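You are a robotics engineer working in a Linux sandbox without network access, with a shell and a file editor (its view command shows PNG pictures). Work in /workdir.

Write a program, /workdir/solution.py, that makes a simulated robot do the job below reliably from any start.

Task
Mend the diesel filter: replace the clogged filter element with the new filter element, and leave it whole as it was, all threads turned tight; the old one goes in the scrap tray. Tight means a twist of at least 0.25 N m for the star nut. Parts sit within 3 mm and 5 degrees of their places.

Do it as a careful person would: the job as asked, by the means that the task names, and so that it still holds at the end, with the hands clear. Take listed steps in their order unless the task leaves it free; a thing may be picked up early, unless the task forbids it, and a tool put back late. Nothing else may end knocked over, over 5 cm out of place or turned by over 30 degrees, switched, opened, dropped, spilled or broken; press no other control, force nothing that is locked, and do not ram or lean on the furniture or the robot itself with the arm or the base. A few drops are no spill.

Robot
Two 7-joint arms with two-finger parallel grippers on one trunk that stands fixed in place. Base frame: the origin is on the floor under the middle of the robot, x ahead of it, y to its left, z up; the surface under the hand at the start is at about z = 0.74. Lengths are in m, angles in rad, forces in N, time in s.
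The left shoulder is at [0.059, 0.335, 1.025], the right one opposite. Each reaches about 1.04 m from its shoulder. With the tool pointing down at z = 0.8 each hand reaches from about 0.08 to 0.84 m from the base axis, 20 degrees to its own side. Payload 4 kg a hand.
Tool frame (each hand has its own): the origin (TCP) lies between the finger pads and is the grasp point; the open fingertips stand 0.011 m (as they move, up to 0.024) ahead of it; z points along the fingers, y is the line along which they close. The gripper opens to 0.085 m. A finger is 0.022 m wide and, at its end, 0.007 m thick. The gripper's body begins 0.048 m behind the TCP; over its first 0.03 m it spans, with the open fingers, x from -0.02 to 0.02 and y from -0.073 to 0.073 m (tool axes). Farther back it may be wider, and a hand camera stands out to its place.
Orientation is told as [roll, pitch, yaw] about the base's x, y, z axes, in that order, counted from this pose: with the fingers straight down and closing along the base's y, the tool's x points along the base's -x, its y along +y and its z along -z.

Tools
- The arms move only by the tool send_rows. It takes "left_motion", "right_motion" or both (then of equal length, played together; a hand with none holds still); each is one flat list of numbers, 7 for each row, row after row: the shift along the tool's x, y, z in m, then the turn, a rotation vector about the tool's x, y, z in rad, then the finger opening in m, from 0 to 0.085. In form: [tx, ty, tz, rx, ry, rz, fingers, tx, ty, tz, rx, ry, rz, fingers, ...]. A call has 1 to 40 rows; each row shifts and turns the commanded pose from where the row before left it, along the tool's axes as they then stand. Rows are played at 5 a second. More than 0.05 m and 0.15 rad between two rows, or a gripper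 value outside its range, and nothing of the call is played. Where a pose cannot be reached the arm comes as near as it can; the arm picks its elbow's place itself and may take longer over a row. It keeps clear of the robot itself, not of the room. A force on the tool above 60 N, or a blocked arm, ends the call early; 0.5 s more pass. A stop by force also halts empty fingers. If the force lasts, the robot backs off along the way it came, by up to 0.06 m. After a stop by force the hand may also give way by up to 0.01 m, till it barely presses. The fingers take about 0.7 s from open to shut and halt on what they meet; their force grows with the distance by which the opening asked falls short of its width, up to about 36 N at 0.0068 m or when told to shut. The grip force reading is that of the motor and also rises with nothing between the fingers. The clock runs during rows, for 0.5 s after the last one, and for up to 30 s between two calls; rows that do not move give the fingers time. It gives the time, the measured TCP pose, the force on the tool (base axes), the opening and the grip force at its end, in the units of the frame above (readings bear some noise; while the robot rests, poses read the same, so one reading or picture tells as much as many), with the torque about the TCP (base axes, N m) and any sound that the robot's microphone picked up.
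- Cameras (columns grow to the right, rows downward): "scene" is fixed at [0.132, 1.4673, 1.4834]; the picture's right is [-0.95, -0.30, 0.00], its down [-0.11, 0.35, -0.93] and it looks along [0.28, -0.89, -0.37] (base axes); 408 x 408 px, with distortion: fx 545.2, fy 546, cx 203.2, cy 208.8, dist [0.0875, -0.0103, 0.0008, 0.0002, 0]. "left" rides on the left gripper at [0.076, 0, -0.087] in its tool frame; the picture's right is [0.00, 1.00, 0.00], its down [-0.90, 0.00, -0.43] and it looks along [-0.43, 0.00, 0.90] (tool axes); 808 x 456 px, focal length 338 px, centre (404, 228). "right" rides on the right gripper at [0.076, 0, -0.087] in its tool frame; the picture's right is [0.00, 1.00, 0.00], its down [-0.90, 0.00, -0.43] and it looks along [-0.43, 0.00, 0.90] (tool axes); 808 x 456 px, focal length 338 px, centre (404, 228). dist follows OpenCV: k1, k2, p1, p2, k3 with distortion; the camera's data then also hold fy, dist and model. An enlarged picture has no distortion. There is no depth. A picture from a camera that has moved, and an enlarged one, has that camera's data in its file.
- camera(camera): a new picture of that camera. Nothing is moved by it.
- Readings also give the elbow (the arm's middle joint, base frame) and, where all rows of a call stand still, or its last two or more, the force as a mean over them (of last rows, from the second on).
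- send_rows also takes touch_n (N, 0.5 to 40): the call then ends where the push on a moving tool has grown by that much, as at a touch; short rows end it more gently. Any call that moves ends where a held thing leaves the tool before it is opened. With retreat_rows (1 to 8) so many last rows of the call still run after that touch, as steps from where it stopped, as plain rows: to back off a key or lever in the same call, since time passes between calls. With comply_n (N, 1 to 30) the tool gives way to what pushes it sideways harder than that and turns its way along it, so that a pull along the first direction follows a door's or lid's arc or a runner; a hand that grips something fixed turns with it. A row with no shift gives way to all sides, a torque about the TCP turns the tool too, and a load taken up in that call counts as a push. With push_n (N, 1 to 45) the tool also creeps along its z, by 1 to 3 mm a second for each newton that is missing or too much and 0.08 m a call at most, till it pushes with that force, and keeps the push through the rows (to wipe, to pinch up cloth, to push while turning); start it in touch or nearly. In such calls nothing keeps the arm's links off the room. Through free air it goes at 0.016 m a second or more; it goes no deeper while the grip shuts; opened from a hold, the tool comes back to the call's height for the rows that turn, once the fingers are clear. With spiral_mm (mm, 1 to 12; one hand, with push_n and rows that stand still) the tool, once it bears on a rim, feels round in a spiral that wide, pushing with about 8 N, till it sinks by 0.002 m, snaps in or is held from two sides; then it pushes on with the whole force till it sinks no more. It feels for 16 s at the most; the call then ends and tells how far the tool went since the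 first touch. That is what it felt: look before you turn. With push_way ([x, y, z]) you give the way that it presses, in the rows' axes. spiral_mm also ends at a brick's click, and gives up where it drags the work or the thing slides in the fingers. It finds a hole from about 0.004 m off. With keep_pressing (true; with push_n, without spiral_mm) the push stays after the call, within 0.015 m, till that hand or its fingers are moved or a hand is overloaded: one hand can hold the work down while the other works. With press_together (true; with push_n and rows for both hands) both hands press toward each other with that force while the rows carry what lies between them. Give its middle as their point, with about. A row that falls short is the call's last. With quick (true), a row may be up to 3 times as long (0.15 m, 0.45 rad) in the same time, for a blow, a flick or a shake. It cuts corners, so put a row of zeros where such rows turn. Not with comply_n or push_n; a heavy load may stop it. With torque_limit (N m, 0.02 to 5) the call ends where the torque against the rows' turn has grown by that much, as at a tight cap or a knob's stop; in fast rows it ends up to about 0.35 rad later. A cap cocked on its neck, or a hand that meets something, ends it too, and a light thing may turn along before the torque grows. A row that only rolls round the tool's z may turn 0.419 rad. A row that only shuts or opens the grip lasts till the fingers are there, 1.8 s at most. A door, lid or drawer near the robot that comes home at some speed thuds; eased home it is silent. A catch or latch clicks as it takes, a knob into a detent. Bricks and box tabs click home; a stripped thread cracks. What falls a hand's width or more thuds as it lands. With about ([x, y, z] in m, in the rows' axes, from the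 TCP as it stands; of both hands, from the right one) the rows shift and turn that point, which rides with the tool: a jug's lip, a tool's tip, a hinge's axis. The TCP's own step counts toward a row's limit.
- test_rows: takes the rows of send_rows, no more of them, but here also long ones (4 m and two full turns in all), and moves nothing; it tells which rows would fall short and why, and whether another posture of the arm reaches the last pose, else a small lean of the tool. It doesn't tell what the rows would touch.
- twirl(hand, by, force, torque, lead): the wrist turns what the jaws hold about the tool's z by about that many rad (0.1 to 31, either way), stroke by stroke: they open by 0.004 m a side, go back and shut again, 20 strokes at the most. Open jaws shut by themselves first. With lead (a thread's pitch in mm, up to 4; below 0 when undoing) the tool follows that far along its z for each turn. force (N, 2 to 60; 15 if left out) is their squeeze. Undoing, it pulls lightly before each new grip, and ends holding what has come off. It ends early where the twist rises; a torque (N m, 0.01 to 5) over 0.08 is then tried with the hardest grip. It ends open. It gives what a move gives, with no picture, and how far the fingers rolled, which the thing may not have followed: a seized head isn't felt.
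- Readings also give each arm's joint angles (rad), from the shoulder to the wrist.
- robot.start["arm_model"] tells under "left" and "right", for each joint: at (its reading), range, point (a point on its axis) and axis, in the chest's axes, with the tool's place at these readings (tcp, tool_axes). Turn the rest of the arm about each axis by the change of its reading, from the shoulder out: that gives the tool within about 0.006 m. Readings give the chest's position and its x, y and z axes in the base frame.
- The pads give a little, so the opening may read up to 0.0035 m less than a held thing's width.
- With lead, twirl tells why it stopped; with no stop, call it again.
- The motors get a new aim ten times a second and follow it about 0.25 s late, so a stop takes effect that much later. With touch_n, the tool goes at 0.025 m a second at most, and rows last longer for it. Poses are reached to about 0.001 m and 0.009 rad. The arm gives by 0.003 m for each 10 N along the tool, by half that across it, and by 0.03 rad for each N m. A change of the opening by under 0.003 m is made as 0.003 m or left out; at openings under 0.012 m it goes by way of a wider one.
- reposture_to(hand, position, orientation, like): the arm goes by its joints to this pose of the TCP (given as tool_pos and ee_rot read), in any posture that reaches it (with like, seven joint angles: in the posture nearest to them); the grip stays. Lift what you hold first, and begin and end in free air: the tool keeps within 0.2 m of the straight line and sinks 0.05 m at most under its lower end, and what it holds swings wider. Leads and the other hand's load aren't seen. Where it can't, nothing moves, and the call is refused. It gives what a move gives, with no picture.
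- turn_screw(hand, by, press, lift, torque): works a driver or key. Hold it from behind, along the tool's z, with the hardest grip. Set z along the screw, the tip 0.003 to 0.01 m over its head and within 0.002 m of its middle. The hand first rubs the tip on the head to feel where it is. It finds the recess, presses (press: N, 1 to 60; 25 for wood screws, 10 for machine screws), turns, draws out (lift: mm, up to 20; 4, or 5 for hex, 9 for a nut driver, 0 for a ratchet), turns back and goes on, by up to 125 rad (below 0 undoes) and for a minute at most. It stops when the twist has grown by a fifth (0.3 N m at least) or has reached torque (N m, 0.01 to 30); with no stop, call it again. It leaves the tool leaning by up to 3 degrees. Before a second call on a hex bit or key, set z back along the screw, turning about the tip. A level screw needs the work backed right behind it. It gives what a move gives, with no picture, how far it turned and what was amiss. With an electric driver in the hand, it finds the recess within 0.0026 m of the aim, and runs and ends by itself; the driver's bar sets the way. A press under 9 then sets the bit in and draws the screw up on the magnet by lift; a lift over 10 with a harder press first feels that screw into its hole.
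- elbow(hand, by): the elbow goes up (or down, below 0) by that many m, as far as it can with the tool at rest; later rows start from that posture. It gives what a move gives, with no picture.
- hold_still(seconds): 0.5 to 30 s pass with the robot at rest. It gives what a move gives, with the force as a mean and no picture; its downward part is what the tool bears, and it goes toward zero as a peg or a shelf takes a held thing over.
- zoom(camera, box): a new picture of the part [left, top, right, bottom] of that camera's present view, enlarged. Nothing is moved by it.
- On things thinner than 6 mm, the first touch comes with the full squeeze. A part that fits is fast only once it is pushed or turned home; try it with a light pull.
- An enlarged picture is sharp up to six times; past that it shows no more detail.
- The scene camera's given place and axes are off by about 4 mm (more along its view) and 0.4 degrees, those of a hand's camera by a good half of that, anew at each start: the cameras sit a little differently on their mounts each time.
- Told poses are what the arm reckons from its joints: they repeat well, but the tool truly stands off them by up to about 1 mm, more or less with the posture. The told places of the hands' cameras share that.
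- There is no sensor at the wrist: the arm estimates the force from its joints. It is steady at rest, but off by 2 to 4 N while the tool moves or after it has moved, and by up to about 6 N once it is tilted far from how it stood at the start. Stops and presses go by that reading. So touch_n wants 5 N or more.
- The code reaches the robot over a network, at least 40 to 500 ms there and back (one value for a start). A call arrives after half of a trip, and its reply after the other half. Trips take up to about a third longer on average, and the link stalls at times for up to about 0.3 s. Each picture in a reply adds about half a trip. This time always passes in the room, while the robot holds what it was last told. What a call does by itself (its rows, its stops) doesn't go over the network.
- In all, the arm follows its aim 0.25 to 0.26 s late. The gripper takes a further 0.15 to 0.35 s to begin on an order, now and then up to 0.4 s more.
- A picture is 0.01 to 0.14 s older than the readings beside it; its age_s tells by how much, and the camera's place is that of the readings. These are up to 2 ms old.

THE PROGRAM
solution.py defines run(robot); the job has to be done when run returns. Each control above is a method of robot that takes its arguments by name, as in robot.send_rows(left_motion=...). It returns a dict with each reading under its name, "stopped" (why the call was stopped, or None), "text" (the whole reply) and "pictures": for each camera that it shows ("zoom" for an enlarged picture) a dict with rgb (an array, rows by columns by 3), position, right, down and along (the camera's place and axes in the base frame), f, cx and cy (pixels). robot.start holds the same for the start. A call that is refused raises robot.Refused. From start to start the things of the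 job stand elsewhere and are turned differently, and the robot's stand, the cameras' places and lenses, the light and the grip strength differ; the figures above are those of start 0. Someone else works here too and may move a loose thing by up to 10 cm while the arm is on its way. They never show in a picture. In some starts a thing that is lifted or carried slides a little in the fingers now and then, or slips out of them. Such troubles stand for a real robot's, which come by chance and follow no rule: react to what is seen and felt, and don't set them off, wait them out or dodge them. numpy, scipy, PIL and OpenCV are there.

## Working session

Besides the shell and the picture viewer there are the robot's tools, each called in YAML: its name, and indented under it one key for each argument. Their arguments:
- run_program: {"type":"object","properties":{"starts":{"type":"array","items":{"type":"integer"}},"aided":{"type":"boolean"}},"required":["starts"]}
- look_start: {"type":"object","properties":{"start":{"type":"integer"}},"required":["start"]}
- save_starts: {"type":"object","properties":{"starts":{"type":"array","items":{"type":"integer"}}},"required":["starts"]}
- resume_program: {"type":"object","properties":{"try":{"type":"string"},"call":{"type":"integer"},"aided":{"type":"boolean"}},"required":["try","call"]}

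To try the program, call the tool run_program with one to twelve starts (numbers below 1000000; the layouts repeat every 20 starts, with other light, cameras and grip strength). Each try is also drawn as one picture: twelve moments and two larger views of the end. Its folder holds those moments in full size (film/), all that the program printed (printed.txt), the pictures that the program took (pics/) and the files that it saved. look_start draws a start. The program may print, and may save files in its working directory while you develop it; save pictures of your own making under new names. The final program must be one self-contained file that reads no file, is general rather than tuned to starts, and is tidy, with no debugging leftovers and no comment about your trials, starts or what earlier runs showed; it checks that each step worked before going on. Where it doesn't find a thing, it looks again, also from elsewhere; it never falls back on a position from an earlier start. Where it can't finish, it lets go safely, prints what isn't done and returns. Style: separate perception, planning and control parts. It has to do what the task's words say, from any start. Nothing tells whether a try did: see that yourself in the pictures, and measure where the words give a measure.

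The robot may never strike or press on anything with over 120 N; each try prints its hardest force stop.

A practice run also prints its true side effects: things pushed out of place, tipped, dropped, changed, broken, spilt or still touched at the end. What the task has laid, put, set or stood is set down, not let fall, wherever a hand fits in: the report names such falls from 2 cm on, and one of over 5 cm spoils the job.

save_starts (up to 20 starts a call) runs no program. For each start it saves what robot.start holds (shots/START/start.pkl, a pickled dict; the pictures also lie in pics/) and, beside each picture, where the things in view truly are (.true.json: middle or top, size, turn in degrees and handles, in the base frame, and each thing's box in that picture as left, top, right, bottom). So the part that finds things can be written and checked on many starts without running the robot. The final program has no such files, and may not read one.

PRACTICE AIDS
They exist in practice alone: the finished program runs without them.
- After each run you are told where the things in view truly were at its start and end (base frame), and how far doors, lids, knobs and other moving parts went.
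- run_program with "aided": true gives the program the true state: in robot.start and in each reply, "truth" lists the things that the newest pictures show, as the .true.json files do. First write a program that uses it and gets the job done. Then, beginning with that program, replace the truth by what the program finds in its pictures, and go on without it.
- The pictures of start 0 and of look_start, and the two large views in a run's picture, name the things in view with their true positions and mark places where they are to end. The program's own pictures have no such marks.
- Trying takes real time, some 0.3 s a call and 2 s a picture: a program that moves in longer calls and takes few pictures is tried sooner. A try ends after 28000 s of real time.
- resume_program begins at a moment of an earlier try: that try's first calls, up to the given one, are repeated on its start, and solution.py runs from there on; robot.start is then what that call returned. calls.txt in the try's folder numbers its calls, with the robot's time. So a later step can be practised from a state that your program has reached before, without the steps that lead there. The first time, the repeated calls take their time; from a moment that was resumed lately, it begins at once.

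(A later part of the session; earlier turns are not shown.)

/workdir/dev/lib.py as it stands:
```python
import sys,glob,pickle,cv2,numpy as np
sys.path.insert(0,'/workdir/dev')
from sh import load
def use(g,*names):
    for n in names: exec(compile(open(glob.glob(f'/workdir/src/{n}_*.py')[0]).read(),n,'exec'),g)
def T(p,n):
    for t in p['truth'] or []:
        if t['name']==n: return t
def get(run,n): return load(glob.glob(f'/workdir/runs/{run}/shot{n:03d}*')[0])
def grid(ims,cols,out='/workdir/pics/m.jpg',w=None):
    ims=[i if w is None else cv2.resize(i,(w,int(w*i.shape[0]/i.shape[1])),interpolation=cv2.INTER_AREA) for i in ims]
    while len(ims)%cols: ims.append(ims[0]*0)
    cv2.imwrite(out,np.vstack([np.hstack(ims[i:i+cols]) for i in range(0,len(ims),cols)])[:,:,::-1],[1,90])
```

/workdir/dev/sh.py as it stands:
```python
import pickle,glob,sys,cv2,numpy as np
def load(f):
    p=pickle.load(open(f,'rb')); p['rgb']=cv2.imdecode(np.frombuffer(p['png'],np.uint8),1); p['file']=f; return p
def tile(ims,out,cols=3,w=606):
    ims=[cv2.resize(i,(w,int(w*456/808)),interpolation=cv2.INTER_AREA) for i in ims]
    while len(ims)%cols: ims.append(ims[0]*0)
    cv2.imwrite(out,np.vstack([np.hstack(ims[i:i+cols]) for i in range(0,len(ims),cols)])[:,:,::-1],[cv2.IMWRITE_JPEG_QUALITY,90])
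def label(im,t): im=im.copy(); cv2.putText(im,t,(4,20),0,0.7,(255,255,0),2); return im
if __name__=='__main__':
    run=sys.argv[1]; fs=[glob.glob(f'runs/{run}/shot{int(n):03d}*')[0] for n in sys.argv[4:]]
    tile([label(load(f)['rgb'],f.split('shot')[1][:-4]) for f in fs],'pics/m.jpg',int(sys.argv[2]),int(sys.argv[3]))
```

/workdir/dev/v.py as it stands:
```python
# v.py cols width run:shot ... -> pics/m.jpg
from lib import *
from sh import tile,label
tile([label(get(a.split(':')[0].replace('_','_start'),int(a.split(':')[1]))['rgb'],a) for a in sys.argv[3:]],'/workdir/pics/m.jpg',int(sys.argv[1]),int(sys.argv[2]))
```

run_program:
  starts: [53,55,69,70,71,72,73,74,76,77,78,79]
  aided: true

```text
start 53: the program ran to its end; ended at 765 s after 323 calls; force stops 0; side effects: none; picture: runs/036_start53/film.png
truly, at the start (base frame, m): new filter element middle [0.501, 0.063, 0.792], turned -48.0 degrees; filter dome middle [0.535, -0.08, 0.863], turned -90.0 degrees; star nut middle [0.535, -0.08, 0.918], turned -90.0 degrees; filter scrap top [0.535, -0.345, 0.756], turned -90.0 degrees; diesel filter bowl middle [0.535, -0.08, 0.834], turned -90.0 degrees; filter job board middle [0.605, -0.08, 0.746], turned -90.0 degrees
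truly, at the end (base frame, m): filter dome middle [0.534, -0.079, 0.863], turned 97.0 degrees; star nut middle [0.535, -0.079, 0.918], turned 29.0 degrees; clogged filter element middle [0.527, -0.335, 0.796], turned -104.0 degrees; filter scrap top [0.535, -0.344, 0.756], turned -90.0 degrees; diesel filter bowl middle [0.534, -0.079, 0.834], turned -90.0 degrees; scrap tray middle [0.535, -0.344, 0.767], turned -90.0 degrees; filter job board middle [0.605, -0.079, 0.746], turned -90.0 degrees
Trying again: a part slipped out of the fingers.
Trying again: a part slipped out of the fingers.
The filter is mended.

start 55: the program ran to its end; ended at 599 s after 267 calls; force stops 0; side effects: none; picture: runs/036_start55/film.png
truly, at the start (base frame, m): new filter element middle [0.45, 0.202, 0.792], turned -20.0 degrees; filter dome middle [0.535, 0.02, 0.863], turned -90.0 degrees; star nut middle [0.535, 0.019, 0.918], turned -90.0 degrees; filter scrap top [0.535, -0.245, 0.756], turned -90.0 degrees; scrap tray middle [0.535, -0.245, 0.767], turned -90.0 degrees; diesel filter bowl middle [0.535, 0.02, 0.834], turned -90.0 degrees
truly, at the end (base frame, m): filter dome middle [0.536, 0.02, 0.863], turned -90.0 degrees; star nut middle [0.537, 0.021, 0.918], turned 39.0 degrees; clogged filter element middle [0.527, -0.237, 0.796], turned -107.0 degrees; filter scrap top [0.535, -0.245, 0.756], turned -90.0 degrees; scrap tray middle [0.535, -0.245, 0.767], turned -90.0 degrees; diesel filter bowl middle [0.536, 0.02, 0.834], turned -90.0 degrees; filter job board middle [0.605, 0.02, 0.746], turned -90.0 degrees
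Trying again: a part slipped out of the fingers.
The filter is mended.

start 69: the program ran to its end; ended at 560 s after 269 calls; force stops 0; side effects: none; picture: runs/036_start69/film.png
truly, at the start (base frame, m): new filter element middle [0.544, 0.329, 0.792], turned -35.0 degrees; filter dome middle [0.585, 0.07, 0.863], turned -90.0 degrees; star nut middle [0.585, 0.069, 0.918], turned -90.0 degrees; filter scrap top [0.585, -0.195, 0.756], turned -90.0 degrees; scrap tray middle [0.585, -0.195, 0.767], turned -90.0 degrees; diesel filter bowl middle [0.585, 0.07, 0.834], turned -90.0 degrees
truly, at the end (base frame, m): filter dome middle [0.583, 0.071, 0.863], turned -91.0 degrees; star nut middle [0.584, 0.072, 0.918], turned 40.0 degrees; clogged filter element middle [0.59, -0.187, 0.796], turned -108.0 degrees; filter scrap top [0.585, -0.195, 0.756], turned -90.0 degrees; scrap tray middle [0.585, -0.195, 0.767], turned -90.0 degrees; diesel filter bowl middle [0.583, 0.071, 0.834], turned -91.0 degrees; filter job board middle [0.655, 0.07, 0.746], turned -90.0 degrees
Trying again: a part slipped out of the fingers.
Trying again: the star nut isn't between the fingers.
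The filter is mended.

start 70: the program ran to its end; ended at 492 s after 207 calls; force stops 0; side effects: none; picture: runs/036_start70/film.png
truly, at the start (base frame, m): new filter element middle [0.497, 0.217, 0.792], turned -88.0 degrees; filter dome middle [0.585, 0.07, 0.863], turned -90.0 degrees; star nut middle [0.585, 0.069, 0.918], turned -90.0 degrees; filter scrap top [0.585, -0.195, 0.756], turned -90.0 degrees; scrap tray middle [0.585, -0.195, 0.767], turned -90.0 degrees; diesel filter bowl middle [0.585, 0.07, 0.834], turned -90.0 degrees
truly, at the end (base frame, m): new filter element middle [0.586, 0.07, 0.818], turned -101.0 degrees; pressure plate middle [0.586, 0.07, 0.864], turned -90.0 degrees; filter dome middle [0.553, 0.074, 0.91], turned -81.0 degrees; star nut middle [0.615, 0.252, 0.764], turned 72.0 degrees; clogged filter element middle [0.568, -0.187, 0.796], turned -95.0 degrees; filter scrap top [0.591, -0.195, 0.756], turned -91.0 degrees; scrap tray middle [0.591, -0.195, 0.767], turned -91.0 degrees; diesel filter bowl middle [0.585, 0.07, 0.834], turned -90.0 degrees
Trying again: a part slipped out of the fingers.
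Stopped: the dome was not found. Not done: fit the dome; screw the star nut tight; check that the clogged element is still in the tray.

start 71: the program ran to its end; ended at 592 s after 275 calls; force stops 0; side effects: none; picture: runs/036_start71/film.png
truly, at the start (base frame, m): new filter element middle [0.569, 0.234, 0.792], turned 86.0 degrees; filter dome middle [0.635, 0.07, 0.863], turned -90.0 degrees; star nut middle [0.635, 0.069, 0.918], turned -90.0 degrees; filter scrap top [0.635, -0.195, 0.756], turned -90.0 degrees; scrap tray middle [0.635, -0.195, 0.767], turned -90.0 degrees; diesel filter bowl middle [0.635, 0.07, 0.834], turned -90.0 degrees
truly, at the end (base frame, m): filter dome middle [0.635, 0.071, 0.863], turned 78.0 degrees; star nut middle [0.636, 0.071, 0.918], turned 46.0 degrees; clogged filter element middle [0.625, -0.186, 0.796], turned -112.0 degrees; filter scrap top [0.635, -0.195, 0.756], turned -90.0 degrees; scrap tray middle [0.635, -0.195, 0.767], turned -90.0 degrees; diesel filter bowl middle [0.636, 0.07, 0.834], turned -90.0 degrees; filter job board middle [0.705, 0.07, 0.746], turned -90.0 degrees
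Trying again: a part slipped out of the fingers.
The filter is mended.

start 72: the program ran to its end; ended at 693 s after 361 calls; force stops 0; side effects: none; picture: runs/036_start72/film.png
truly, at the start (base frame, m): new filter element middle [0.64, 0.31, 0.792], turned 180.0 degrees; filter dome middle [0.635, 0.02, 0.863], turned -90.0 degrees; star nut middle [0.635, 0.019, 0.918], turned -90.0 degrees; filter scrap top [0.635, -0.245, 0.756], turned -90.0 degrees
truly, at the end (base frame, m): new filter element middle [0.865, 0.242, 0.78], turned 18.0 degrees; pressure plate middle [0.634, 0.196, 0.758], turned -75.0 degrees; filter spring middle [0.634, 0.197, 0.769], turned -76.0 degrees; filter dome middle [0.475, 0.149, 0.782], turned -85.0 degrees; star nut middle [0.495, 0.02, 0.752], turned 46.0 degrees; clogged filter element middle [0.638, -0.237, 0.796], turned -107.0 degrees; filter scrap top [0.635, -0.245, 0.756], turned -90.0 degrees; diesel filter bowl middle [0.635, 0.02, 0.834], turned -90.0 degrees; filter job board middle [0.705, 0.02, 0.746], turned -90.0 degrees
Trying again: a part slipped out of the fingers.
Trying again: the hand didn't get above the new element.
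Trying again: the hand didn't get above the new element.
Trying again: the hand didn't get above the new element.
Trying again: the hand didn't get above the new element.
Stopped: the hand didn't get above the new element. Not done: fit the new element; fit the pressure plate; see that the spring sits on the pressure plate; fit the dome; screw the star nut tight; check that the clogged element is still in the tray.

start 73: the program ran to its end; ended at 1287 s after 410 calls; force stops 0; side effects: none; picture: runs/036_start73/film.png
truly, at the start (base frame, m): new filter element middle [0.501, 0.063, 0.792], turned -48.0 degrees; filter dome middle [0.535, -0.08, 0.863], turned -90.0 degrees; star nut middle [0.535, -0.08, 0.918], turned -90.0 degrees; filter scrap top [0.535, -0.345, 0.756], turned -90.0 degrees; diesel filter bowl middle [0.535, -0.08, 0.834], turned -90.0 degrees; scrap tray middle [0.535, -0.345, 0.767], turned -90.0 degrees; filter job board middle [0.605, -0.08, 0.746], turned -90.0 degrees
truly, at the end (base frame, m): filter dome middle [0.536, -0.079, 0.863], turned -81.0 degrees; star nut middle [0.536, -0.079, 0.918], turned 33.0 degrees; clogged filter element middle [0.539, -0.337, 0.796], turned -130.0 degrees; filter scrap top [0.535, -0.347, 0.756], turned -91.0 degrees; diesel filter bowl middle [0.536, -0.079, 0.834], turned -90.0 degrees; scrap tray middle [0.535, -0.347, 0.767], turned -91.0 degrees; filter job board middle [0.605, -0.08, 0.746], turned -90.0 degrees
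Trying again: a part slipped out of the fingers.
Trying again: the hand didn't get above the clogged element.
Trying again: the hand didn't get above the clogged element.
The filter is mended.

start 74: the program ran to its end; ended at 752 s after 341 calls; force stops 0; side effects: none; picture: runs/036_start74/film.png
truly, at the start (base frame, m): new filter element middle [0.588, 0.256, 0.792], turned 107.0 degrees; filter dome middle [0.585, -0.03, 0.863], turned -90.0 degrees; star nut middle [0.585, -0.03, 0.918], turned -90.0 degrees; filter scrap top [0.585, -0.295, 0.756], turned -90.0 degrees; diesel filter bowl middle [0.585, -0.03, 0.834], turned -90.0 degrees; scrap tray middle [0.585, -0.295, 0.767], turned -90.0 degrees
truly, at the end (base frame, m): new filter element middle [0.585, -0.03, 0.818], turned 82.0 degrees; pressure plate middle [0.585, -0.03, 0.864], turned -171.0 degrees; filter spring middle [1.007, 0.191, 0.752], turned 171.0 degrees; filter dome middle [0.425, -0.03, 0.782], turned -101.0 degrees; star nut middle [0.584, 0.14, 0.764], turned 69.0 degrees; clogged filter element middle [0.589, -0.287, 0.796], turned -104.0 degrees; filter scrap top [0.585, -0.295, 0.756], turned -90.0 degrees; diesel filter bowl middle [0.585, -0.03, 0.834], turned -90.0 degrees; scrap tray middle [0.585, -0.295, 0.767], turned -90.0 degrees; filter job board middle [0.655, -0.03, 0.746], turned -90.0 degrees
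Trying again: a part slipped out of the fingers.
Trying again: the hand didn't get above the spring.
Stopped: the spring was not found. Not done: see that the spring sits on the pressure plate; fit the dome; screw the star nut tight; check that the clogged element is still in the tray.

start 76: the program ran to its end; ended at 608 s after 294 calls; force stops 0; side effects: none; picture: runs/036_start76/film.png
truly, at the start (base frame, m): new filter element middle [0.543, 0.237, 0.792], turned 156.0 degrees; filter dome middle [0.585, 0.02, 0.863], turned -90.0 degrees; star nut middle [0.585, 0.02, 0.918], turned -90.0 degrees; filter scrap top [0.585, -0.245, 0.756], turned -90.0 degrees; scrap tray middle [0.585, -0.245, 0.767], turned -90.0 degrees; diesel filter bowl middle [0.585, 0.02, 0.834], turned -90.0 degrees
truly, at the end (base frame, m): filter dome middle [0.586, 0.02, 0.863], turned -89.0 degrees; star nut middle [0.586, 0.02, 0.918], turned 2.0 degrees; clogged filter element middle [0.59, -0.237, 0.796], turned -106.0 degrees; filter scrap top [0.585, -0.245, 0.756], turned -90.0 degrees; diesel filter bowl middle [0.585, 0.02, 0.834], turned -90.0 degrees; scrap tray middle [0.585, -0.245, 0.767], turned -90.0 degrees; filter job board middle [0.655, 0.02, 0.746], turned -90.0 degrees
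Trying again: a part slipped out of the fingers.
The filter is mended.

start 77: the program ran to its end; ended at 462 s after 209 calls; force stops 0; side effects: none; picture: runs/036_start77/film.png
truly, at the start (base frame, m): new filter element middle [0.473, 0.338, 0.792], turned -75.0 degrees; filter dome middle [0.535, 0.07, 0.863], turned -90.0 degrees; star nut middle [0.535, 0.069, 0.918], turned -90.0 degrees; filter scrap top [0.535, -0.195, 0.756], turned -90.0 degrees; diesel filter bowl middle [0.535, 0.07, 0.834], turned -90.0 degrees; scrap tray middle [0.535, -0.195, 0.767], turned -90.0 degrees; filter job board middle [0.605, 0.07, 0.746], turned -90.0 degrees
truly, at the end (base frame, m): new filter element middle [0.536, 0.07, 0.818], turned -107.0 degrees; pressure plate middle [0.535, 0.07, 0.864], turned -89.0 degrees; filter spring middle [0.535, 0.07, 0.875], turned -89.0 degrees; filter dome middle [0.221, 0.014, 0.777], turned -75.0 degrees; star nut middle [0.555, 0.252, 0.764], turned 51.0 degrees; clogged filter element middle [0.54, -0.186, 0.796], turned -108.0 degrees; filter scrap top [0.535, -0.195, 0.756], turned -90.0 degrees; scrap tray middle [0.535, -0.195, 0.767], turned -90.0 degrees; diesel filter bowl middle [0.535, 0.07, 0.834], turned -90.0 degrees; filter job board middle [0.605, 0.07, 0.746], turned -90.0 degrees
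Trying again: a part slipped out of the fingers.
Stopped: the dome was not found. Not done: fit the dome; screw the star nut tight; check that the clogged element is still in the tray.

start 78: the program ran to its end; ended at 604 s after 297 calls; force stops 0; side effects: none; picture: runs/036_start78/film.png
truly, at the start (base frame, m): new filter element middle [0.589, 0.23, 0.792], turned 152.0 degrees; filter dome middle [0.585, 0.07, 0.863], turned -90.0 degrees; star nut middle [0.585, 0.069, 0.918], turned -90.0 degrees; filter scrap top [0.585, -0.195, 0.756], turned -90.0 degrees; diesel filter bowl middle [0.585, 0.07, 0.834], turned -90.0 degrees
truly, at the end (base frame, m): filter dome middle [0.583, 0.07, 0.863], turned -92.0 degrees; star nut middle [0.584, 0.07, 0.918], turned 42.0 degrees; clogged filter element middle [0.568, -0.185, 0.796], turned -104.0 degrees; filter scrap top [0.592, -0.195, 0.756], turned -91.0 degrees; scrap tray middle [0.592, -0.195, 0.767], turned -91.0 degrees; diesel filter bowl middle [0.584, 0.069, 0.834], turned -90.0 degrees; filter job board middle [0.655, 0.07, 0.746], turned -90.0 degrees
Trying again: a part slipped out of the fingers.
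The filter is mended.

start 79: the program ran to its end; ended at 864 s after 403 calls; force stops 0; side effects: none; picture: runs/036_start79/film.png
truly, at the start (base frame, m): new filter element middle [0.472, 0.217, 0.792], turned 71.0 degrees; filter dome middle [0.535, 0.02, 0.863], turned -90.0 degrees; star nut middle [0.535, 0.019, 0.918], turned -90.0 degrees; filter scrap top [0.535, -0.245, 0.756], turned -90.0 degrees
truly, at the end (base frame, m): filter dome middle [0.535, 0.02, 0.863], turned -90.0 degrees; star nut middle [0.536, 0.02, 0.918], turned 32.0 degrees; clogged filter element middle [0.529, -0.236, 0.796], turned -107.0 degrees; filter scrap top [0.535, -0.245, 0.756], turned -90.0 degrees; scrap tray middle [0.535, -0.245, 0.767], turned -90.0 degrees; diesel filter bowl middle [0.536, 0.02, 0.834], turned -90.0 degrees; filter job board middle [0.605, 0.02, 0.746], turned -90.0 degrees
Trying again: a part slipped out of the fingers.
Trying again: the fingers met something on the way to the spring.
Trying again: the fingers met something on the way to the spring.
Trying again: the fingers met something on the way to the spring.
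The filter is mended.
```

```bash
cd /workdir; cat dev/lg.sh; for r in 70 69; do echo == $r; grep -n "scrap" runs/036_start$r/log.txt | grep -v "^.*T " | head -60 | tail -32 | cut -c1-200; done
```

```text
#!/bin/bash
# lg.sh RUN from to : compact log between call numbers
awk -v a=$2 -v b=$3 '/^[0-9]+ /{n=$1} n>=a && n<=b' /workdir/runs/$1/log.txt | sed -E 's#/look/look##; s#^([0-9]+ t[0-9]+)/[0-9]+#\1#; s#[a-z_/]*/([a-z_]+/[a-z_]+/[a-z_]+)#\1#; s#0\.([0-9]{3,4})#.\1#g; s#stopped in row ([0-9]+) \(left hand\): #STOP\1 #; s#the force on the tool changed by as much as was asked#touch#; s#\(the readings are from after the stop\)##; s# r (-?\.00[0-9] ){2}# r #; s#^ +#  #' | cut -c1-${4:-190}
== 70
21:      locate scrap tray 0.9s 0.5899 -0.1996 0.7462 yaw 0.1 lean 0.0 moved 5.0 -269.5 -16.8 m 51 err 4.9 -4.6 -9.8
166:99 t239/493 scrap/travel/move 23  p 0.4911 -0.1014 1.0805 r 0.002 0.313 2.354 F 0.7 2.5 -1.4 Mz -0.08 w 0.0698 j7 0.211 j13 1.1 0.5
167:100 zoom #26 scrap/sight/glance/look/look
168:      locate scrap tray 0.3s 0.5845 -0.1948 0.7525 yaw 0.2 lean 0.0 moved -5.3 4.8 0.5 m 53 err -0.5 0.2 -3.5
169:101 t245/497 scrap/pick/grasp/approach/hover_over/travel/move 24  p 0.5842 0.0695 0.9752 r -0.005 -0.552 0.035 F 0.1 -1.4 -0.6 Mz 0.04 w 0.0698 j7 2.229 j13 0.8 0.2
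170:102 t246/498 scrap/pick/grasp/approach/hover_over/set_fingers 1  p 0.5842 0.0697 0.9750 r -0.005 -0.551 0.036 F 0.1 -1.4 -0.5 Mz 0.04 w 0.0787 j7 2.229 j13 0.8 0.2
171:103 zoom #27 scrap/pick/grasp/approach/hover_over/sight/glance/look/look
173:104 t248/501 scrap/pick/grasp/travel/move 5  p 0.5837 0.0693 0.8844 r -0.005 -0.551 0.036 F 2.0 -0.9 1.4 Mz 0.08 w 0.0787 j7 2.079 j13 0.8 0.3
174:105 t251/502 scrap/pick/grasp/lower_round/lower_to/feel 8 {'touch_n': 6.0} p 0.5836 0.0695 0.8541 r -0.005 -0.551 0.035 F 1.2 0.5 0.4 Mz 0.03 w 0.0787 j7 2.032 j13 0.9 0.3
175:106 zoom #28 scrap/pick/grasp/glance/look/look
177:107 t252/505 scrap/pick/grasp/move 2  p 0.5848 0.0689 0.8546 r -0.005 -0.552 0.037 F -0.2 0.8 -1.1 Mz -0.09 w 0.0787 j7 2.033 j13 0.9 0.3
178:108 t254/508 scrap/pick/grasp/shut_on/set_fingers 1  p 0.5847 0.0694 0.8547 r -0.003 -0.552 0.037 F 0.7 0.7 -0.4 Mz 0.2 w 0.0561 j7 2.032 j13 0.9 0.3
179:109 t262/519 scrap/pick/draw_off_stud/feel 34 {'touch_n': 12.0} p 0.5837 0.0697 1.0209 r -0.003 -0.552 0.037 F 0.3 -0.5 -3.1 Mz -0.06 w 0.0561 j7 2.272 j13 0.8 0.2
180:110 t265/522 scrap/carry/travel/move 12  p 0.5748 -0.1865 0.8788 r -0.002 -0.551 -0.288 F -1.0 -0.4 -0.3 Mz -0.06 w 0.0561 j7 2.243 j13 1.0 0.1
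181:111 zoom #29 scrap/sight/glance/look/look
183:      locate scrap tray 0.7s 0.5849 -0.1956 0.7521 yaw 0.0 lean 0.0 moved 0.3 -0.8 -0.4 m 31 err -0.1 -0.6 -3.9
184:112 zoom #30 scrap/set_down/sight_held/look
194:113 t268/530 scrap/set_down/carry/travel/move 2  p 0.5751 -0.1865 0.8799 r -0.003 -0.551 -0.288 F -0.9 0.1 -0.7 Mz -0.03 w 0.0561 j7 2.243 j13 1.0 0.1
195:114 t271/536 scrap/set_down/lower_to/feel 16 {'touch_n': 6.0} p 0.5756 -0.1875 0.8326 r -0.003 -0.553 -0.288 F -1.1 2.0 -0.8 Mz 0.15 w 0.0561 j7 2.21 j13 1.0 0.2 stopped in row 15 (left hand): the
196:115 t273/538 scrap/set_down/release/set_fingers 1  p 0.5748 -0.1868 0.8328 r -0.003 -0.553 -0.288 F -2.1 0.1 -1.6 Mz 0.21 w 0.0781 j7 2.208 j13 1.0 0.2
197:116 t274/540 scrap/set_down/move 4  p 0.5452 -0.1774 0.8835 r -0.003 -0.553 -0.288 F 1.4 0.7 -1.0 Mz -0.21 w 0.0781 j7 2.192 j13 1.0 0.1
198:117 zoom #31 scrap/is_scrapped/sight/glance/look/look
== 69
21:      locate scrap tray 0.9s 0.5934 -0.1968 0.7468 yaw 0.8 lean 0.0 moved 9.2 -267.5 -16.2 m 51 err 8.4 -1.8 -9.2
176:104 t236/510 scrap/travel/move 12  p 0.4951 -0.0997 1.0791 r 0.000 0.309 2.358 F 0.8 2.0 1.0 Mz -0.18 w 0.0853 j7 0.269 j13 1.1 0.7
177:105 zoom #29 scrap/sight/glance/look/look
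178:      locate scrap tray 0.3s 0.5835 -0.1929 0.7523 yaw 0.9 lean 0.0 moved -10.0 3.9 0.3 m 53 err -1.5 2.1 -3.7
179:106 t242/516 scrap/pick/grasp/approach/hover_over/travel/move 24  p 0.5845 0.0703 0.9750 r 0.004 -0.548 0.031 F 0.6 0.2 0.7 Mz 0.03 w 0.0853 j7 2.304 j13 0.9 0.3
180:107 t243/517 scrap/pick/grasp/approach/hover_over/set_fingers 1  p 0.5844 0.0702 0.9749 r 0.004 -0.548 0.033 F 0.7 0.3 0.8 Mz 0.03 w 0.0783 j7 2.302 j13 0.9 0.3
181:108 zoom #30 scrap/pick/grasp/approach/hover_over/sight/glance/look/look
183:109 t245/520 scrap/pick/grasp/travel/move 5  p 0.5830 0.0696 0.8835 r 0.004 -0.548 0.031 F 1.2 0.5 1.1 Mz -0.03 w 0.0783 j7 2.215 j13 0.9 0.4
184:110 t247/521 scrap/pick/grasp/lower_round/lower_to/feel 8 {'touch_n': 6.0} p 0.5834 0.0705 0.8534 r 0.005 -0.546 0.031 F 0.0 0.5 1.2 Mz -0.1 w 0.0783 j7 2.182 j13 0.9 0.4
185:111 zoom #31 scrap/pick/grasp/glance/look/look
187:112 t248/524 scrap/pick/grasp/move 2  p 0.5841 0.0711 0.8540 r 0.004 -0.548 0.033 F -0.8 1.1 0.6 Mz -0.14 w 0.0783 j7 2.183 j13 0.9 0.4
188:113 t250/527 scrap/pick/grasp/shut_on/set_fingers 1  p 0.5838 0.0706 0.8541 r 0.002 -0.548 0.031 F 2.8 -0.7 2.4 Mz -0.14 w 0.056 j7 2.183 j13 0.9 0.4
189:114 t258/541 scrap/pick/draw_off_stud/feel 34 {'touch_n': 12.0} p 0.5840 0.0706 1.0196 r 0.002 -0.548 0.033 F -0.2 0.2 -1.0 Mz 0.08 w 0.056 j7 2.368 j13 0.9 0.3
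190:115 t260/545 scrap/carry/travel/move 12  p 0.5754 -0.1846 0.8769 r -0.004 -0.547 -0.288 F 1.0 0.6 -1.0 Mz 0.04 w 0.056 j7 2.339 j13 1.0 0.2
191:116 zoom #32 scrap/sight/glance/look/look
193:      locate scrap tray 0.6s 0.5959 -0.1939 0.7516 yaw 0.7 lean 0.0 moved 12.4 -1.0 -0.8 m 23 err 10.9 1.1 -4.4
194:117 zoom #33 scrap/set_down/sight_held/look
204:118 t263/551 scrap/set_down/carry/travel/move 2  p 0.5895 -0.1862 0.8751 r -0.002 -0.545 -0.279 F 1.0 1.5 0.4 Mz -0.17 w 0.056 j7 2.351 j13 1.0 0.2
205:119 t266/556 scrap/set_down/lower_to/feel 15 {'touch_n': 6.0} p 0.5898 -0.1865 0.8320 r -0.002 -0.547 -0.279 F 0.5 1.8 2.4 Mz -0.07 w 0.056 j7 2.327 j13 1.0 0.2 stopped in row 14 (left hand): the 
206:120 t268/559 scrap/set_down/release/set_fingers 1  p 0.5898 -0.1864 0.8319 r -0.002 -0.547 -0.279 F 0.6 1.8 1.7 Mz -0.07 w 0.078 j7 2.327 j13 1.0 0.2
207:121 t269/560 scrap/set_down/move 4  p 0.5590 -0.1781 0.8838 r 0.000 -0.543 -0.274 F 1.4 1.5 1.4 Mz 0.0 w 0.078 j7 2.3 j13 1.1 0.2
208:122 zoom #34 scrap/is_scrapped/sight/glance/look/look
453:265 t556/1287 scrap/travel/move 9  p 0.4982 -0.0986 1.0802 r -0.004 0.314 2.372 F 1.3 1.5 -1.3 Mz 0.02 w 0.0623 j7 0.278 j13 1.2 0.7
454:266 zoom #74 scrap/sight/glance/look/look
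455:      locate scrap tray 0.2s 0.5832 -0.1926 0.7524 yaw 0.8 lean 0.0 moved -12.7 1.3 0.4 m 53 err -1.8 2.4 -3.6
456:267 zoom #75 scrap/is_scrapped/sight/glance/look/look
```

```bash
cd /workdir; dev/lg.sh 036_start70 112 126 200 | grep -v "locate clogged element 0" | head -40; echo; grep -H "T scrap tray" runs/03[456]*/log.txt | awk '{print $1,$5,$6,$8}' | sed 's/runs\///; s/\/log.txt://' | awk '{a[$1]=a[$1]" "$2","$3} END{for(k in a) if(split(a[k],z," ")>1) print k,a[k]}' | sort | cut -c1-150
```

```text
112 zoom #30 set_down/sight_held/look
  T clogged element .575 -.187 .803 -109.0 0
  locate_held clogged element 0.4s .5752 -.1874 .8025 yaw -18.6 lean 0.1 moved 0.3 -0.7 0.9 m 74 err 0.2 -0.4 -0.5
113 t268 carry/travel/move 2  p .5751 -.1865 .8799 r -.003 -.551 -.288 F -0.9 0.1 -0.7 Mz -0.03 w .0561 j7 2.243 j13 1.0 0.1
114 t271 set_down/lower_to/feel 16 {'touch_n': 6.0} p .5756 -.1875 .8326 r -.003 -.553 -.288 F -1.1 2.0 -0.8 Mz 0.15 w .0561 j7 2.21 j13 1.0 0.2 STOP15 touch
115 t273 set_down/release/set_fingers 1  p .5748 -.1868 .8328 r -.003 -.553 -.288 F -2.1 0.1 -1.6 Mz 0.21 w .0781 j7 2.208 j13 1.0 0.2
116 t274 scrap/set_down/move 4  p .5452 -.1774 .8835 r -.003 -.553 -.288 F 1.4 0.7 -1.0 Mz -0.21 w .0781 j7 2.192 j13 1.0 0.1
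117 zoom #31 is_scrapped/sight/glance
  T clogged element .575 -.187 .756 -109.0 0
118 t282 sight_stud/travel/move 31  p .5843 .0705 1.0165 r 2.677 F -1.9 -0.9 -0.2 Mz -0.09 w .0781 j7 .188 j13 0.7 0.5
119 zoom #32 start_on_stud/sight_stud/sight_filter
  locate filter bowl 0.4s .5853 .0696 .7529 yaw 0.3 lean 0.0 moved 0.5 -0.3 0.9 m 176 err 0.3 -0.4 0.9
120 t284 hover_over/travel/move 7  p .4953 .2190 .9750 r 2.880 F -0.1 -0.8 2.0 Mz 0.1 w .0781 j7 .257 j13 0.6 0.6
121 zoom #33 hover_over/sight/glance
  locate new element 0.2s .4971 .2166 .7525 yaw -0.0 lean 0.0 moved 0.8 -0.8 -1.0 m 78 err 0.1 -0.4 0.5
122 t287 grasp/travel/move 6  p .4963 .2180 .8669 r 2.879 F -1.0 0.2 -0.3 Mz 0.21 w .0781 j7 .351 j13 0.6 0.5
123 t289 lower_round/lower_to/feel 8 {'touch_n': 6.0} p .4966 .2182 .8370 r 2.879 F -1.7 0.6 1.4 Mz 0.09 w .0781 j7 .379 j13 0.6 0.5
124 zoom #34 pick/grasp/glance
  locate new element 0.1s .4966 .2165 .7518 yaw -0.0 lean 0.0 moved -0.4 -0.1 -0.7 m 90 err -0.4 -0.5 -0.2
125 t291 pick/grasp/move 2  p .4958 .2171 .8373 r 2.879 F -0.9 0.7 -0.1 Mz -0.02 w .0781 j7 .377 j13 0.6 0.5
126 t293 grasp/shut_on/set_fingers 1  p .4961 .2172 .8375 r 2.879 F -1.1 1.3 2.2 Mz 0.02 w .0555 j7 .377 j13 0.6 0.5

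034_start49  0.585,-0.195 0.585,-0.196
034_start75  0.535,-0.245 0.536,-0.245
035_start53  0.535,-0.345 0.537,-0.352
035_start67  0.635,-0.145 0.635,-0.144
035_start68  0.535,-0.195 0.542,-0.195
036_start53  0.535,-0.345 0.535,-0.344
036_start70  0.585,-0.195 0.591,-0.195
036_start73  0.535,-0.345 0.535,-0.347
036_start78  0.585,-0.195 0.592,-0.195
```

```bash
cd /workdir; python3 dev/v.py 3 530 036_70:29 036_70:30 036_70:31 036_69:32 036_69:33 036_69:34
```

```text
(no output)
```

View /workdir/pics/m.jpg

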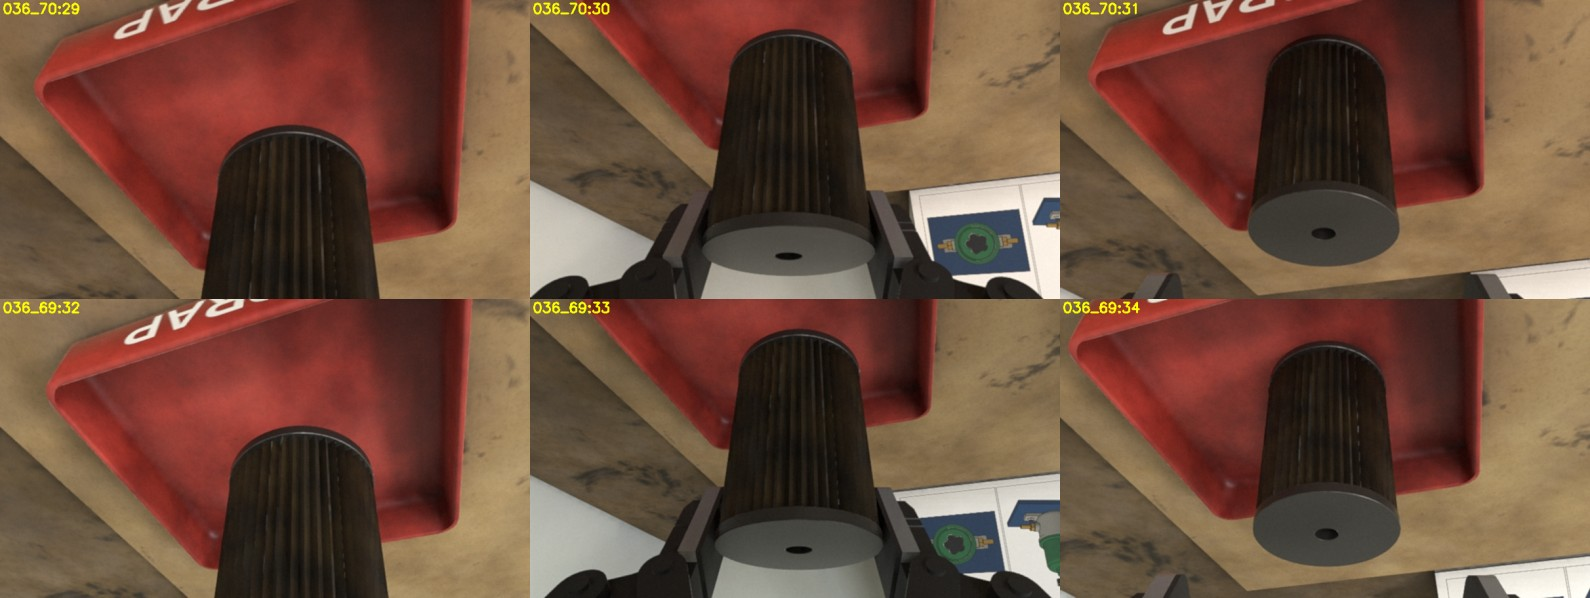

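```bash
cd /workdir; for r in 036_start70 036_start78 035_start68; do echo == $r; awk '/^[0-9]+ /{n=$1" "$2" "$3" "$4} /T scrap tray|T clogged|INJECT/{print n" ::"$0}' runs/$r/log.txt | sed -E 's/ +/ /g; s#/look/look##' | tail -7 | cut -c1-170; done
```

```text
== 036_start70
82 camera #21 take_off/free_spots :: T clogged element 0.585 0.07 0.778 -90.0 0
111 zoom #29 scrap/sight/glance :: T clogged element 0.575 -0.187 0.802 -109.0 0
112 zoom #30 scrap/set_down/sight_held/look :: T clogged element 0.575 -0.187 0.803 -109.0 0
117 zoom #31 scrap/is_scrapped/sight/glance :: T clogged element 0.575 -0.187 0.756 -109.0 0
149 zoom #41 put_on/start_on_stud/enter_stud/sight_held/look :: T clogged element 0.568 -0.187 0.756 -95.0 0
149 zoom #41 put_on/start_on_stud/enter_stud/sight_held/look :: T scrap tray 0.591 -0.195 0.756 -91.0 0
170 t368/708 put_on/start_on_stud/pick/move 4 ::INJECT dome 8
== 036_start78
 :: T scrap tray 0.585 -0.195 0.756 -90.0 0
82 camera #21 take_off/free_spots :: T clogged element 0.585 0.069 0.778 -90.0 0
111 zoom #29 scrap/sight/glance :: T clogged element 0.577 -0.187 0.802 -109.0 0
117 zoom #31 scrap/is_scrapped/sight/glance :: T clogged element 0.577 -0.186 0.756 -109.0 0
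127 t272/538 put_on/start_on_stud/pick/move 4 ::INJECT new element 5
133 zoom #35 regroup/follow_filter :: T clogged element 0.568 -0.185 0.756 -104.0 0
133 zoom #35 regroup/follow_filter :: T scrap tray 0.592 -0.195 0.756 -91.0 0
== 035_start68
 :: T scrap tray 0.535 -0.195 0.756 -90.0 0
84 camera #21 take_off/put_aside/free_spots :: T clogged element 0.535 0.07 0.778 -90.0 0
113 zoom #29 scrap/sight/glance :: T clogged element 0.526 -0.185 0.801 -109.0 0
119 zoom #31 scrap/is_scrapped/sight/glance :: T clogged element 0.519 -0.185 0.756 -103.0 0
119 zoom #31 scrap/is_scrapped/sight/glance :: T scrap tray 0.542 -0.195 0.756 -91.0 0
194 t392/731 fasten/start_on_stud/pick/move 4 ::INJECT star nut 5
```

```bash
cd /workdir; dev/lg.sh 035_start68 114 120 200 | grep -v "locate clogged element 0" ; echo; dev/lg.sh 036_start69 195 235 170 | grep -v "locate star nut 0\|^  T " | head -60
```

```text
114 zoom #30 set_down/sight_held/look
  locate_held clogged element 0.5s .5246 -.1850 .8011 yaw -18.9 lean 0.2 moved -1.0 -0.2 0.6 m 73 err -1.4 0.0 0.1
115 t257 carry/travel/move 2  p .5262 -.1849 .8773 r -.004 -.550 -.337 F 1.5 -0.9 -3.3 Mz 0.1 w .0559 j7 2.264 j13 1.1 0.2
116 t261 set_down/lower_to/feel 16 {'touch_n': 6.0} p .5259 -.1850 .8323 r -.003 -.551 -.337 F 2.3 -0.9 -0.9 Mz 0.21 w .0559 j7 2.21 j13 1.1 0.2 STOP14 touch
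117 t262 set_down/release/set_fingers 1  p .5259 -.1849 .8323 r -.003 -.550 -.337 F 2.2 -0.5 -1.1 Mz 0.22 w .0781 j7 2.21 j13 1.1 0.2
118 t264 scrap/set_down/move 4  p .4967 -.1744 .8837 r .000 -.548 -.340 F 1.7 1.1 -2.1 Mz -0.1 w .0781 j7 2.197 j13 1.1 0.2
119 zoom #31 is_scrapped/sight/glance
  T clogged element .519 -.185 .756 -103.0 0
  T scrap tray .542 -.195 .756 -91.0 0
120 t271 sight_stud/travel/move 31  p .5348 .0705 1.0179 r 2.630 F 2.5 0.2 0.3 Mz 0.04 w .0781 j7 0.3 j13 0.9 0.7

195 t393 regroup/set_fingers 1  p .6246 .2519 .7815 r -.672 F -1.8 -1.0 1.1 Mz 0.04 w .0853 j7 -1.967 j13 0.6 1.0
196 t394 regroup/wait hold_still {'seconds': 1.0} p .6246 .2519 .7815 r -.672 F -1.8 -1.0 1.1 Mz 0.04 w .0853 j7 -1.967 j13 0.6 1.0
197 t397 regroup/rise_to/move 9  p .6247 .2519 .9706 r -.670 F -0.1 0.1 0.3 Mz 0.1 w .0853 j7 -2.117 j13 0.6 1.1
198 t399 sight_stud/travel/move 9  p .5837 .0704 .9634 r -1.129 F -0.4 -0.3 1.7 Mz 0.14 w .0853 j7 -2.032 j13 0.9 1.0
199 zoom #58 start_on_stud/sight_stud/sight_filter
  locate filter bowl 0.4s .5834 .0715 .7529 yaw 0.9 lean 0.0 moved -0.4 0.2 0.9 m 109 err -1.6 1.5 0.9
200 t402 hover_over/travel/move 10  p .6251 .2518 .9746 r -.668 F 0.1 -0.7 0.3 Mz 0.03 w .0853 j7 -2.121 j13 0.6 1.1
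201 t403 approach/hover_over/set_fingers 1  p .6249 .2514 .9748 r -.668 F 0.2 -0.6 0.0 Mz 0.0 w .0623 j7 -2.122 j13 0.6 1.1
202 zoom #59 hover_over/sight/glance
203 camera #60 hover_over/sight/scan
204 zoom #61 hover_over/sight/scan
205 t414 hover_over/travel/move 6  p .5588 .2025 .9749 r -1.317 F -1.0 0.3 -0.4 Mz -0.06 w .0623 j7 -1.581 j13 0.8 1.1
206 zoom #62 hover_over/sight/glance
207 t416 grasp/travel/move 6  p .5575 .2041 .8596 r -1.316 F -1.1 -0.5 0.6 Mz 0.06 w .0623 j7 -1.485 j13 0.8 1.0
208 t421 lower_round/lower_to/feel 20 {'touch_n': 6.0} p .5573 .2041 .7821 r -1.316 F 0.3 1.3 1.2 Mz 0.13 w .0623 j7 -1.408 j13 0.8 0.9
209 zoom #63 pick/grasp/glance
210 t423 pick/grasp/move 2  p .5573 .2041 .7821 r -1.316 F 0.5 1.3 1.1 Mz 0.14 w .0623 j7 -1.407 j13 0.8 0.9
211 t425 grasp/shut_on/set_fingers 1  p .5573 .2041 .7822 r -1.316 F 0.4 1.3 1.1 Mz 0.14 w .0397 j7 -1.408 j13 0.8 0.9
212 t426 start_on_stud/pick/move 4  p .5576 .2036 .8031 r -1.316 F -1.4 -0.1 -1.0 Mz 0.0 w .0397 j7 -1.431 j13 0.8 0.9
213 t429 carry/travel/move 10  p .5825 .0697 .9638 r -1.124 F -2.2 -0.1 0.5 Mz 0.06 w .0397 j7 -2.035 j13 0.9 1.1
214 zoom #64 enter_stud/sight_held/look
  locate_held star nut 1.3s .5827 .0699 .9339 yaw -8.4 lean 0.5 moved -0.6 -0.6 -0.1 m 38 err -1.3 0.9 -0.1
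215 t431 carry/travel/move 2  p .5825 .0703 .9517 r -1.124 F 0.1 0.1 0.6 Mz 0.15 w .0397 j7 -2.025 j13 0.9 1.1
216 t433 enter_stud/lower_to/feel 7 {'touch_n': 5.0} p .5835 .0713 .9433 r -1.122 F -1.2 -0.6 2.3 Mz 0.15 w .0397 j7 -2.019 j13 0.9 1.0 STOP7 touch
217 camera #65 fasten/start_on_stud/filter_in_place
  share blue 0.91 0.55
218 t439 fasten/turn_nut/roll 15  p .5835 .0690 .9427 r .127 F 2.3 -1.0 0.6 Mz 0.1 w .0397 j7 2.04 j13 0.0 -1.2
219 t440 fasten/thread_holds/feel 5 {'touch_n': 5.0} p .5836 .0691 .9426 r .127 F 2.3 -1.7 0.2 Mz 0.04 w 0.04 j7 2.04 j13 0.0 -1.2 STOP2 touch
220 t441 fasten/thread_holds/move 2  p .5836 .0691 .9426 r .133 F 2.2 -4.1 0.3 Mz -0.02 w 0.04 j7 2.039 j13 0.0 -1.2
221 t442 screw_stroke/grip_nut/set_fingers 1  p .5836 .0691 .9426 r .133 F -0.1 0.3 1.1 Mz 0.03 w .0623 j7 2.039 j13 0.0 -1.2
222 t447 screw_stroke/grip_nut/roll 13  p .5828 .0715 .9418 r -.004 .010 -1.110 F 0.1 0.6 1.3 Mz 0.06 w .0623 j7 -2.016 j13 0.9 1.1
223 zoom #66 screw_stroke/grip_nut/glance
224 t450 grip_nut/shut_on/set_fingers 1  p .5830 .0722 .9422 r -.005 .010 -1.115 F -0.2 -0.5 2.0 Mz 0.04 w .0397 j7 -2.011 j13 0.9 1.1
225 t455 screw_stroke/turn_nut/roll 15 {'torque_limit': 0.5} p .5822 .0693 .9412 r .131 F -2.8 -0.4 0.7 Mz 0.12 w .0397 j7 2.072 j13 0.0 -1.1
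226 t456 screw_stroke/grip_nut/set_fingers 1  p .5839 .0718 .9411 r .136 F 0.1 -1.0 1.5 Mz -0.01 w .0623 j7 2.072 j13 0.0 -1.1
227 t461 screw_stroke/grip_nut/roll 13  p .5833 .0720 .9415 r -.004 .011 -1.119 F -1.6 0.2 1.9 Mz 0.1 w .0623 j7 -1.958 j13 0.9 1.2
228 zoom #67 screw_stroke/grip_nut/glance
229 t464 grip_nut/shut_on/set_fingers 1  p .5831 .0721 .9418 r -.005 .011 -1.121 F -1.5 -0.2 1.3 Mz 0.11 w .0397 j7 -1.957 j13 0.9 1.2
230 t469 screw_stroke/turn_nut/roll 15 {'torque_limit': 0.5} p .5823 .0692 .9408 r .138 F -4.4 -1.4 1.4 Mz 0.06 w .0397 j7 2.066 j13 0.0 -1.1
231 t470 screw_stroke/grip_nut/set_fingers 1  p .5840 .0719 .9398 r .012 .007 .138 F -0.4 -0.1 1.2 Mz 0.03 w .0623 j7 2.073 j13 0.0 -1.1
232 t475 screw_stroke/grip_nut/roll 13  p .5827 .0725 .9401 r -.001 .011 -1.115 F -1.0 0.6 1.0 Mz -0.11 w .0623 j7 -1.96 j13 0.9 1.2
233 zoom #68 screw_stroke/grip_nut/glance
234 t478 grip_nut/shut_on/set_fingers 1  p .5824 .0725 .9408 r -.004 .010 -1.117 F -1.4 1.2 1.1 Mz -0.1 w .0397 j7 -1.957 j13 0.9 1.2
235 t485 screw_stroke/turn_nut/roll 15 {'torque_limit': 0.5} p .5819 .0692 .9397 r .137 F -2.2 -2.2 0.4 Mz -0.03 w .0397 j7 2.058 j13 0.0 -1.1
```

```bash
cd /workdir; dev/lg.sh 036_start70 171 190 150 | grep -v "NONE" | head -30; dev/lg.sh 036_start77 170 209 110 | grep -E "camera|zoom|T dome|locate|travel" | head -50
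```

```text
171 t370 carry/travel/move 11  p .5838 .0710 .9947 r 2.672 F -0.4 -0.4 -0.4 Mz 0.06 w .0772 j7 .201 j13 0.7 0.5
172 t372 carry/travel/move 1  p .5830 .0713 .9945 r 2.672 F 2.3 -1.2 -0.4 Mz 0.05 w 0.0 j7 .201 j13 0.7 0.5
>>> Trying again: a part slipped out of the fingers.
173 t374 regroup/set_fingers 1  p .5830 .0712 .9947 r 2.672 F 2.4 -1.0 -0.5 Mz 0.02 w .0853 j7 .201 j13 0.7 0.5
174 t375 regroup/wait hold_still {'seconds': 1.0} p .5830 .0712 .9947 r 2.672 F 2.3 -1.2 -0.5 Mz 0.03 w .0853 j7 .201 j13 0.7 0.5
175 t377 follow_filter/travel/move 4  p .5854 .0700 1.0797 r 2.672 F 0.1 0.3 0.2 Mz -0.07 w .0853 j7 .164 j13 0.6 0.5
176 zoom #49 regroup/follow_filter
  T new element .586 0.07 .778 -101.0 0
  T pressure plate .586 0.07 .858 -90.0 0
  T spring .586 0.07 .862 -88.0 0
  T dome .553 .074 0.91 -81.0 44
177 t379 tour/travel/move 2  p .5842 .0710 1.0802 r 2.672 F 0.1 0.0 -0.6 Mz 0.07 w .0853 j7 .168 j13 0.6 0.5
178 camera #50 regroup/search/scan
179 t389 tour/travel/move 12  p .5839 .0706 1.0304 r 1.176 F 0.2 1.0 0.2 Mz 0.03 w .0853 j7 1.58 j13 0.5 0.2
180 camera #51 regroup/search/scan
181 t402 tour/travel/move 23  p .5842 .0710 1.0302 r -2.105 F -1.6 -0.4 -1.4 Mz 0.03 w .0853 j7 -1.204 j13 0.8 0.8
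182 camera #52 regroup/search/scan
183 t412 tour/travel/move 12  p .5000 .1002 1.0798 r 2.658 F 1.0 -2.4 -0.6 Mz -0.07 w .0853 j7 .188 j13 0.8 0.5
184 camera #53 regroup/search/scan
  locate dome 0.9s .5655 .0605 .8261 yaw 58.8 lean 124.0 moved 101.5 -39.5 12.2 m 11 err 29.9 17.1 -107.6
185 t421 tour/travel/move 12  p .5003 .1000 1.0294 r 1.155 F -0.7 0.5 0.4 Mz 0.21 w .0853 j7 1.576 j13 0.6 0.2
186 camera #54 regroup/search/scan
187 t432 tour/travel/move 23  p .5004 .0993 1.0298 r -2.128 F -0.9 -0.9 -0.1 Mz -0.17 w .0853 j7 -1.141 j13 1.0 0.9
188 camera #55 regroup/search/scan
189 t442 tour/travel/move 12  p .4494 .3992 1.0799 r -2.972 F 0.7 0.6 1.2 Mz 0.17 w .0853 j7 .222 j13 0.5 0.9
190 camera #56 regroup/search/scan
INJECT dome 6
173 t361 carry/travel/move 10  p .5354 .0709 .9941 r -.002 -.012 2.632 F -1.0 -1.6 0.8 Mz -0.24 w .0765 j7 .27
174 t363 carry/travel/move 1  p .5345 .0708 .9940 r -.004 -.011 2.632 F 0.0 -1.3 0.7 Mz -0.14 w 0.0 j7 .274 j1
177 t367 follow_filter/travel/move 4  p .5362 .0698 1.0804 r 2.632 F -0.5 -1.3 0.9 Mz 0.05 w .0852 j7 .241 j13
178 zoom #49 regroup/follow_filter
  T dome .221 .014 .777 -75.0 97
  locate filter bowl 1.1s .5361 .0701 .7530 yaw -0.1 lean 0.0 moved -0.1 0.2 1.0 m 229 err 1.1 0.1 1.0
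179 t370 tour/travel/move 2  p .5347 .0703 1.0802 r 2.632 F -0.2 -0.7 0.8 Mz 0.08 w .0852 j7 .241 j13 0.8 0.7
180 camera #50 regroup/search/scan
181 t376 tour/travel/move 12  p .5356 .0702 1.0307 r 1.140 F 0.6 -2.1 0.9 Mz -0.01 w .0852 j7 1.621 j13 0.7 0.
182 camera #51 regroup/search/scan
183 t385 tour/travel/move 23  p .5353 .0699 1.0302 r -2.147 F 0.0 -2.5 -0.2 Mz 0.29 w .0852 j7 -1.093 j13 1.0 
184 camera #52 regroup/search/scan
185 t391 tour/travel/move 12  p .5000 .0999 1.0802 r 2.651 F 1.4 -1.3 0.3 Mz 0.09 w .0852 j7 .264 j13 0.9 0.7
186 camera #53 regroup/search/scan
187 t398 tour/travel/move 12  p .5000 .0998 1.0303 r 1.157 F -0.7 -2.6 1.2 Mz 0.11 w .0852 j7 1.635 j13 0.7 0.
188 camera #54 regroup/search/scan
189 t406 tour/travel/move 23  p .5000 .0993 1.0303 r -2.126 F 0.0 -1.0 -0.6 Mz 0.02 w .0852 j7 -1.056 j13 1.1 
190 camera #55 regroup/search/scan
191 t412 tour/travel/move 12  p .4485 .4003 1.0790 r -2.978 F 0.1 -2.1 0.2 Mz 0.15 w .0852 j7 .278 j13 0.6 1.0
192 camera #56 regroup/search/scan
193 t416 tour/travel/move 12  p .4492 .3998 1.0289 r 1.806 F 0.6 -3.2 1.0 Mz 0.09 w .0852 j7 1.702 j13 0.3 0.7
194 camera #57 regroup/search/scan
195 t421 tour/travel/move 23  p .4494 .3990 1.0295 r -1.471 F 0.0 -0.2 0.5 Mz -0.04 w .0852 j7 -.939 j13 0.8 1
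196 camera #58 regroup/search/scan
197 t425 tour/travel/move 16  p .6598 .2087 1.0800 r .000 .098 2.939 F 0.3 -0.9 0.0 Mz 0.05 w .0852 j7 .248 j1
198 camera #59 regroup/search/scan
199 t431 tour/travel/move 13  p .6866 .2034 1.0304 r -.038 .004 1.440 F -0.5 -1.6 0.1 Mz 0.01 w .0852 j7 1.648
200 camera #60 regroup/search/scan
201 t441 tour/travel/move 23  p .6868 .2033 1.0304 r .042 -.001 -1.846 F 0.1 -1.7 0.6 Mz 0.01 w .0852 j7 -1.24
202 camera #61 regroup/search/scan
203 t449 tour/travel/move 18  p .4511 -.1399 1.0809 r -.002 .187 2.262 F 1.0 -0.4 -0.1 Mz 0.06 w .0852 j7 .202
204 camera #62 regroup/search/scan
205 t453 tour/travel/move 14  p .4688 -.1609 1.0311 r -.152 .017 .766 F 1.6 -1.3 0.8 Mz 0.13 w .0852 j7 1.595 
206 camera #63 regroup/search/scan
207 t460 tour/travel/move 25  p .4688 -.1609 1.0315 r .152 .011 -2.518 F 0.8 -2.5 -0.6 Mz 0.04 w .0852 j7 -1.2
208 camera #64 regroup/search/scan
```

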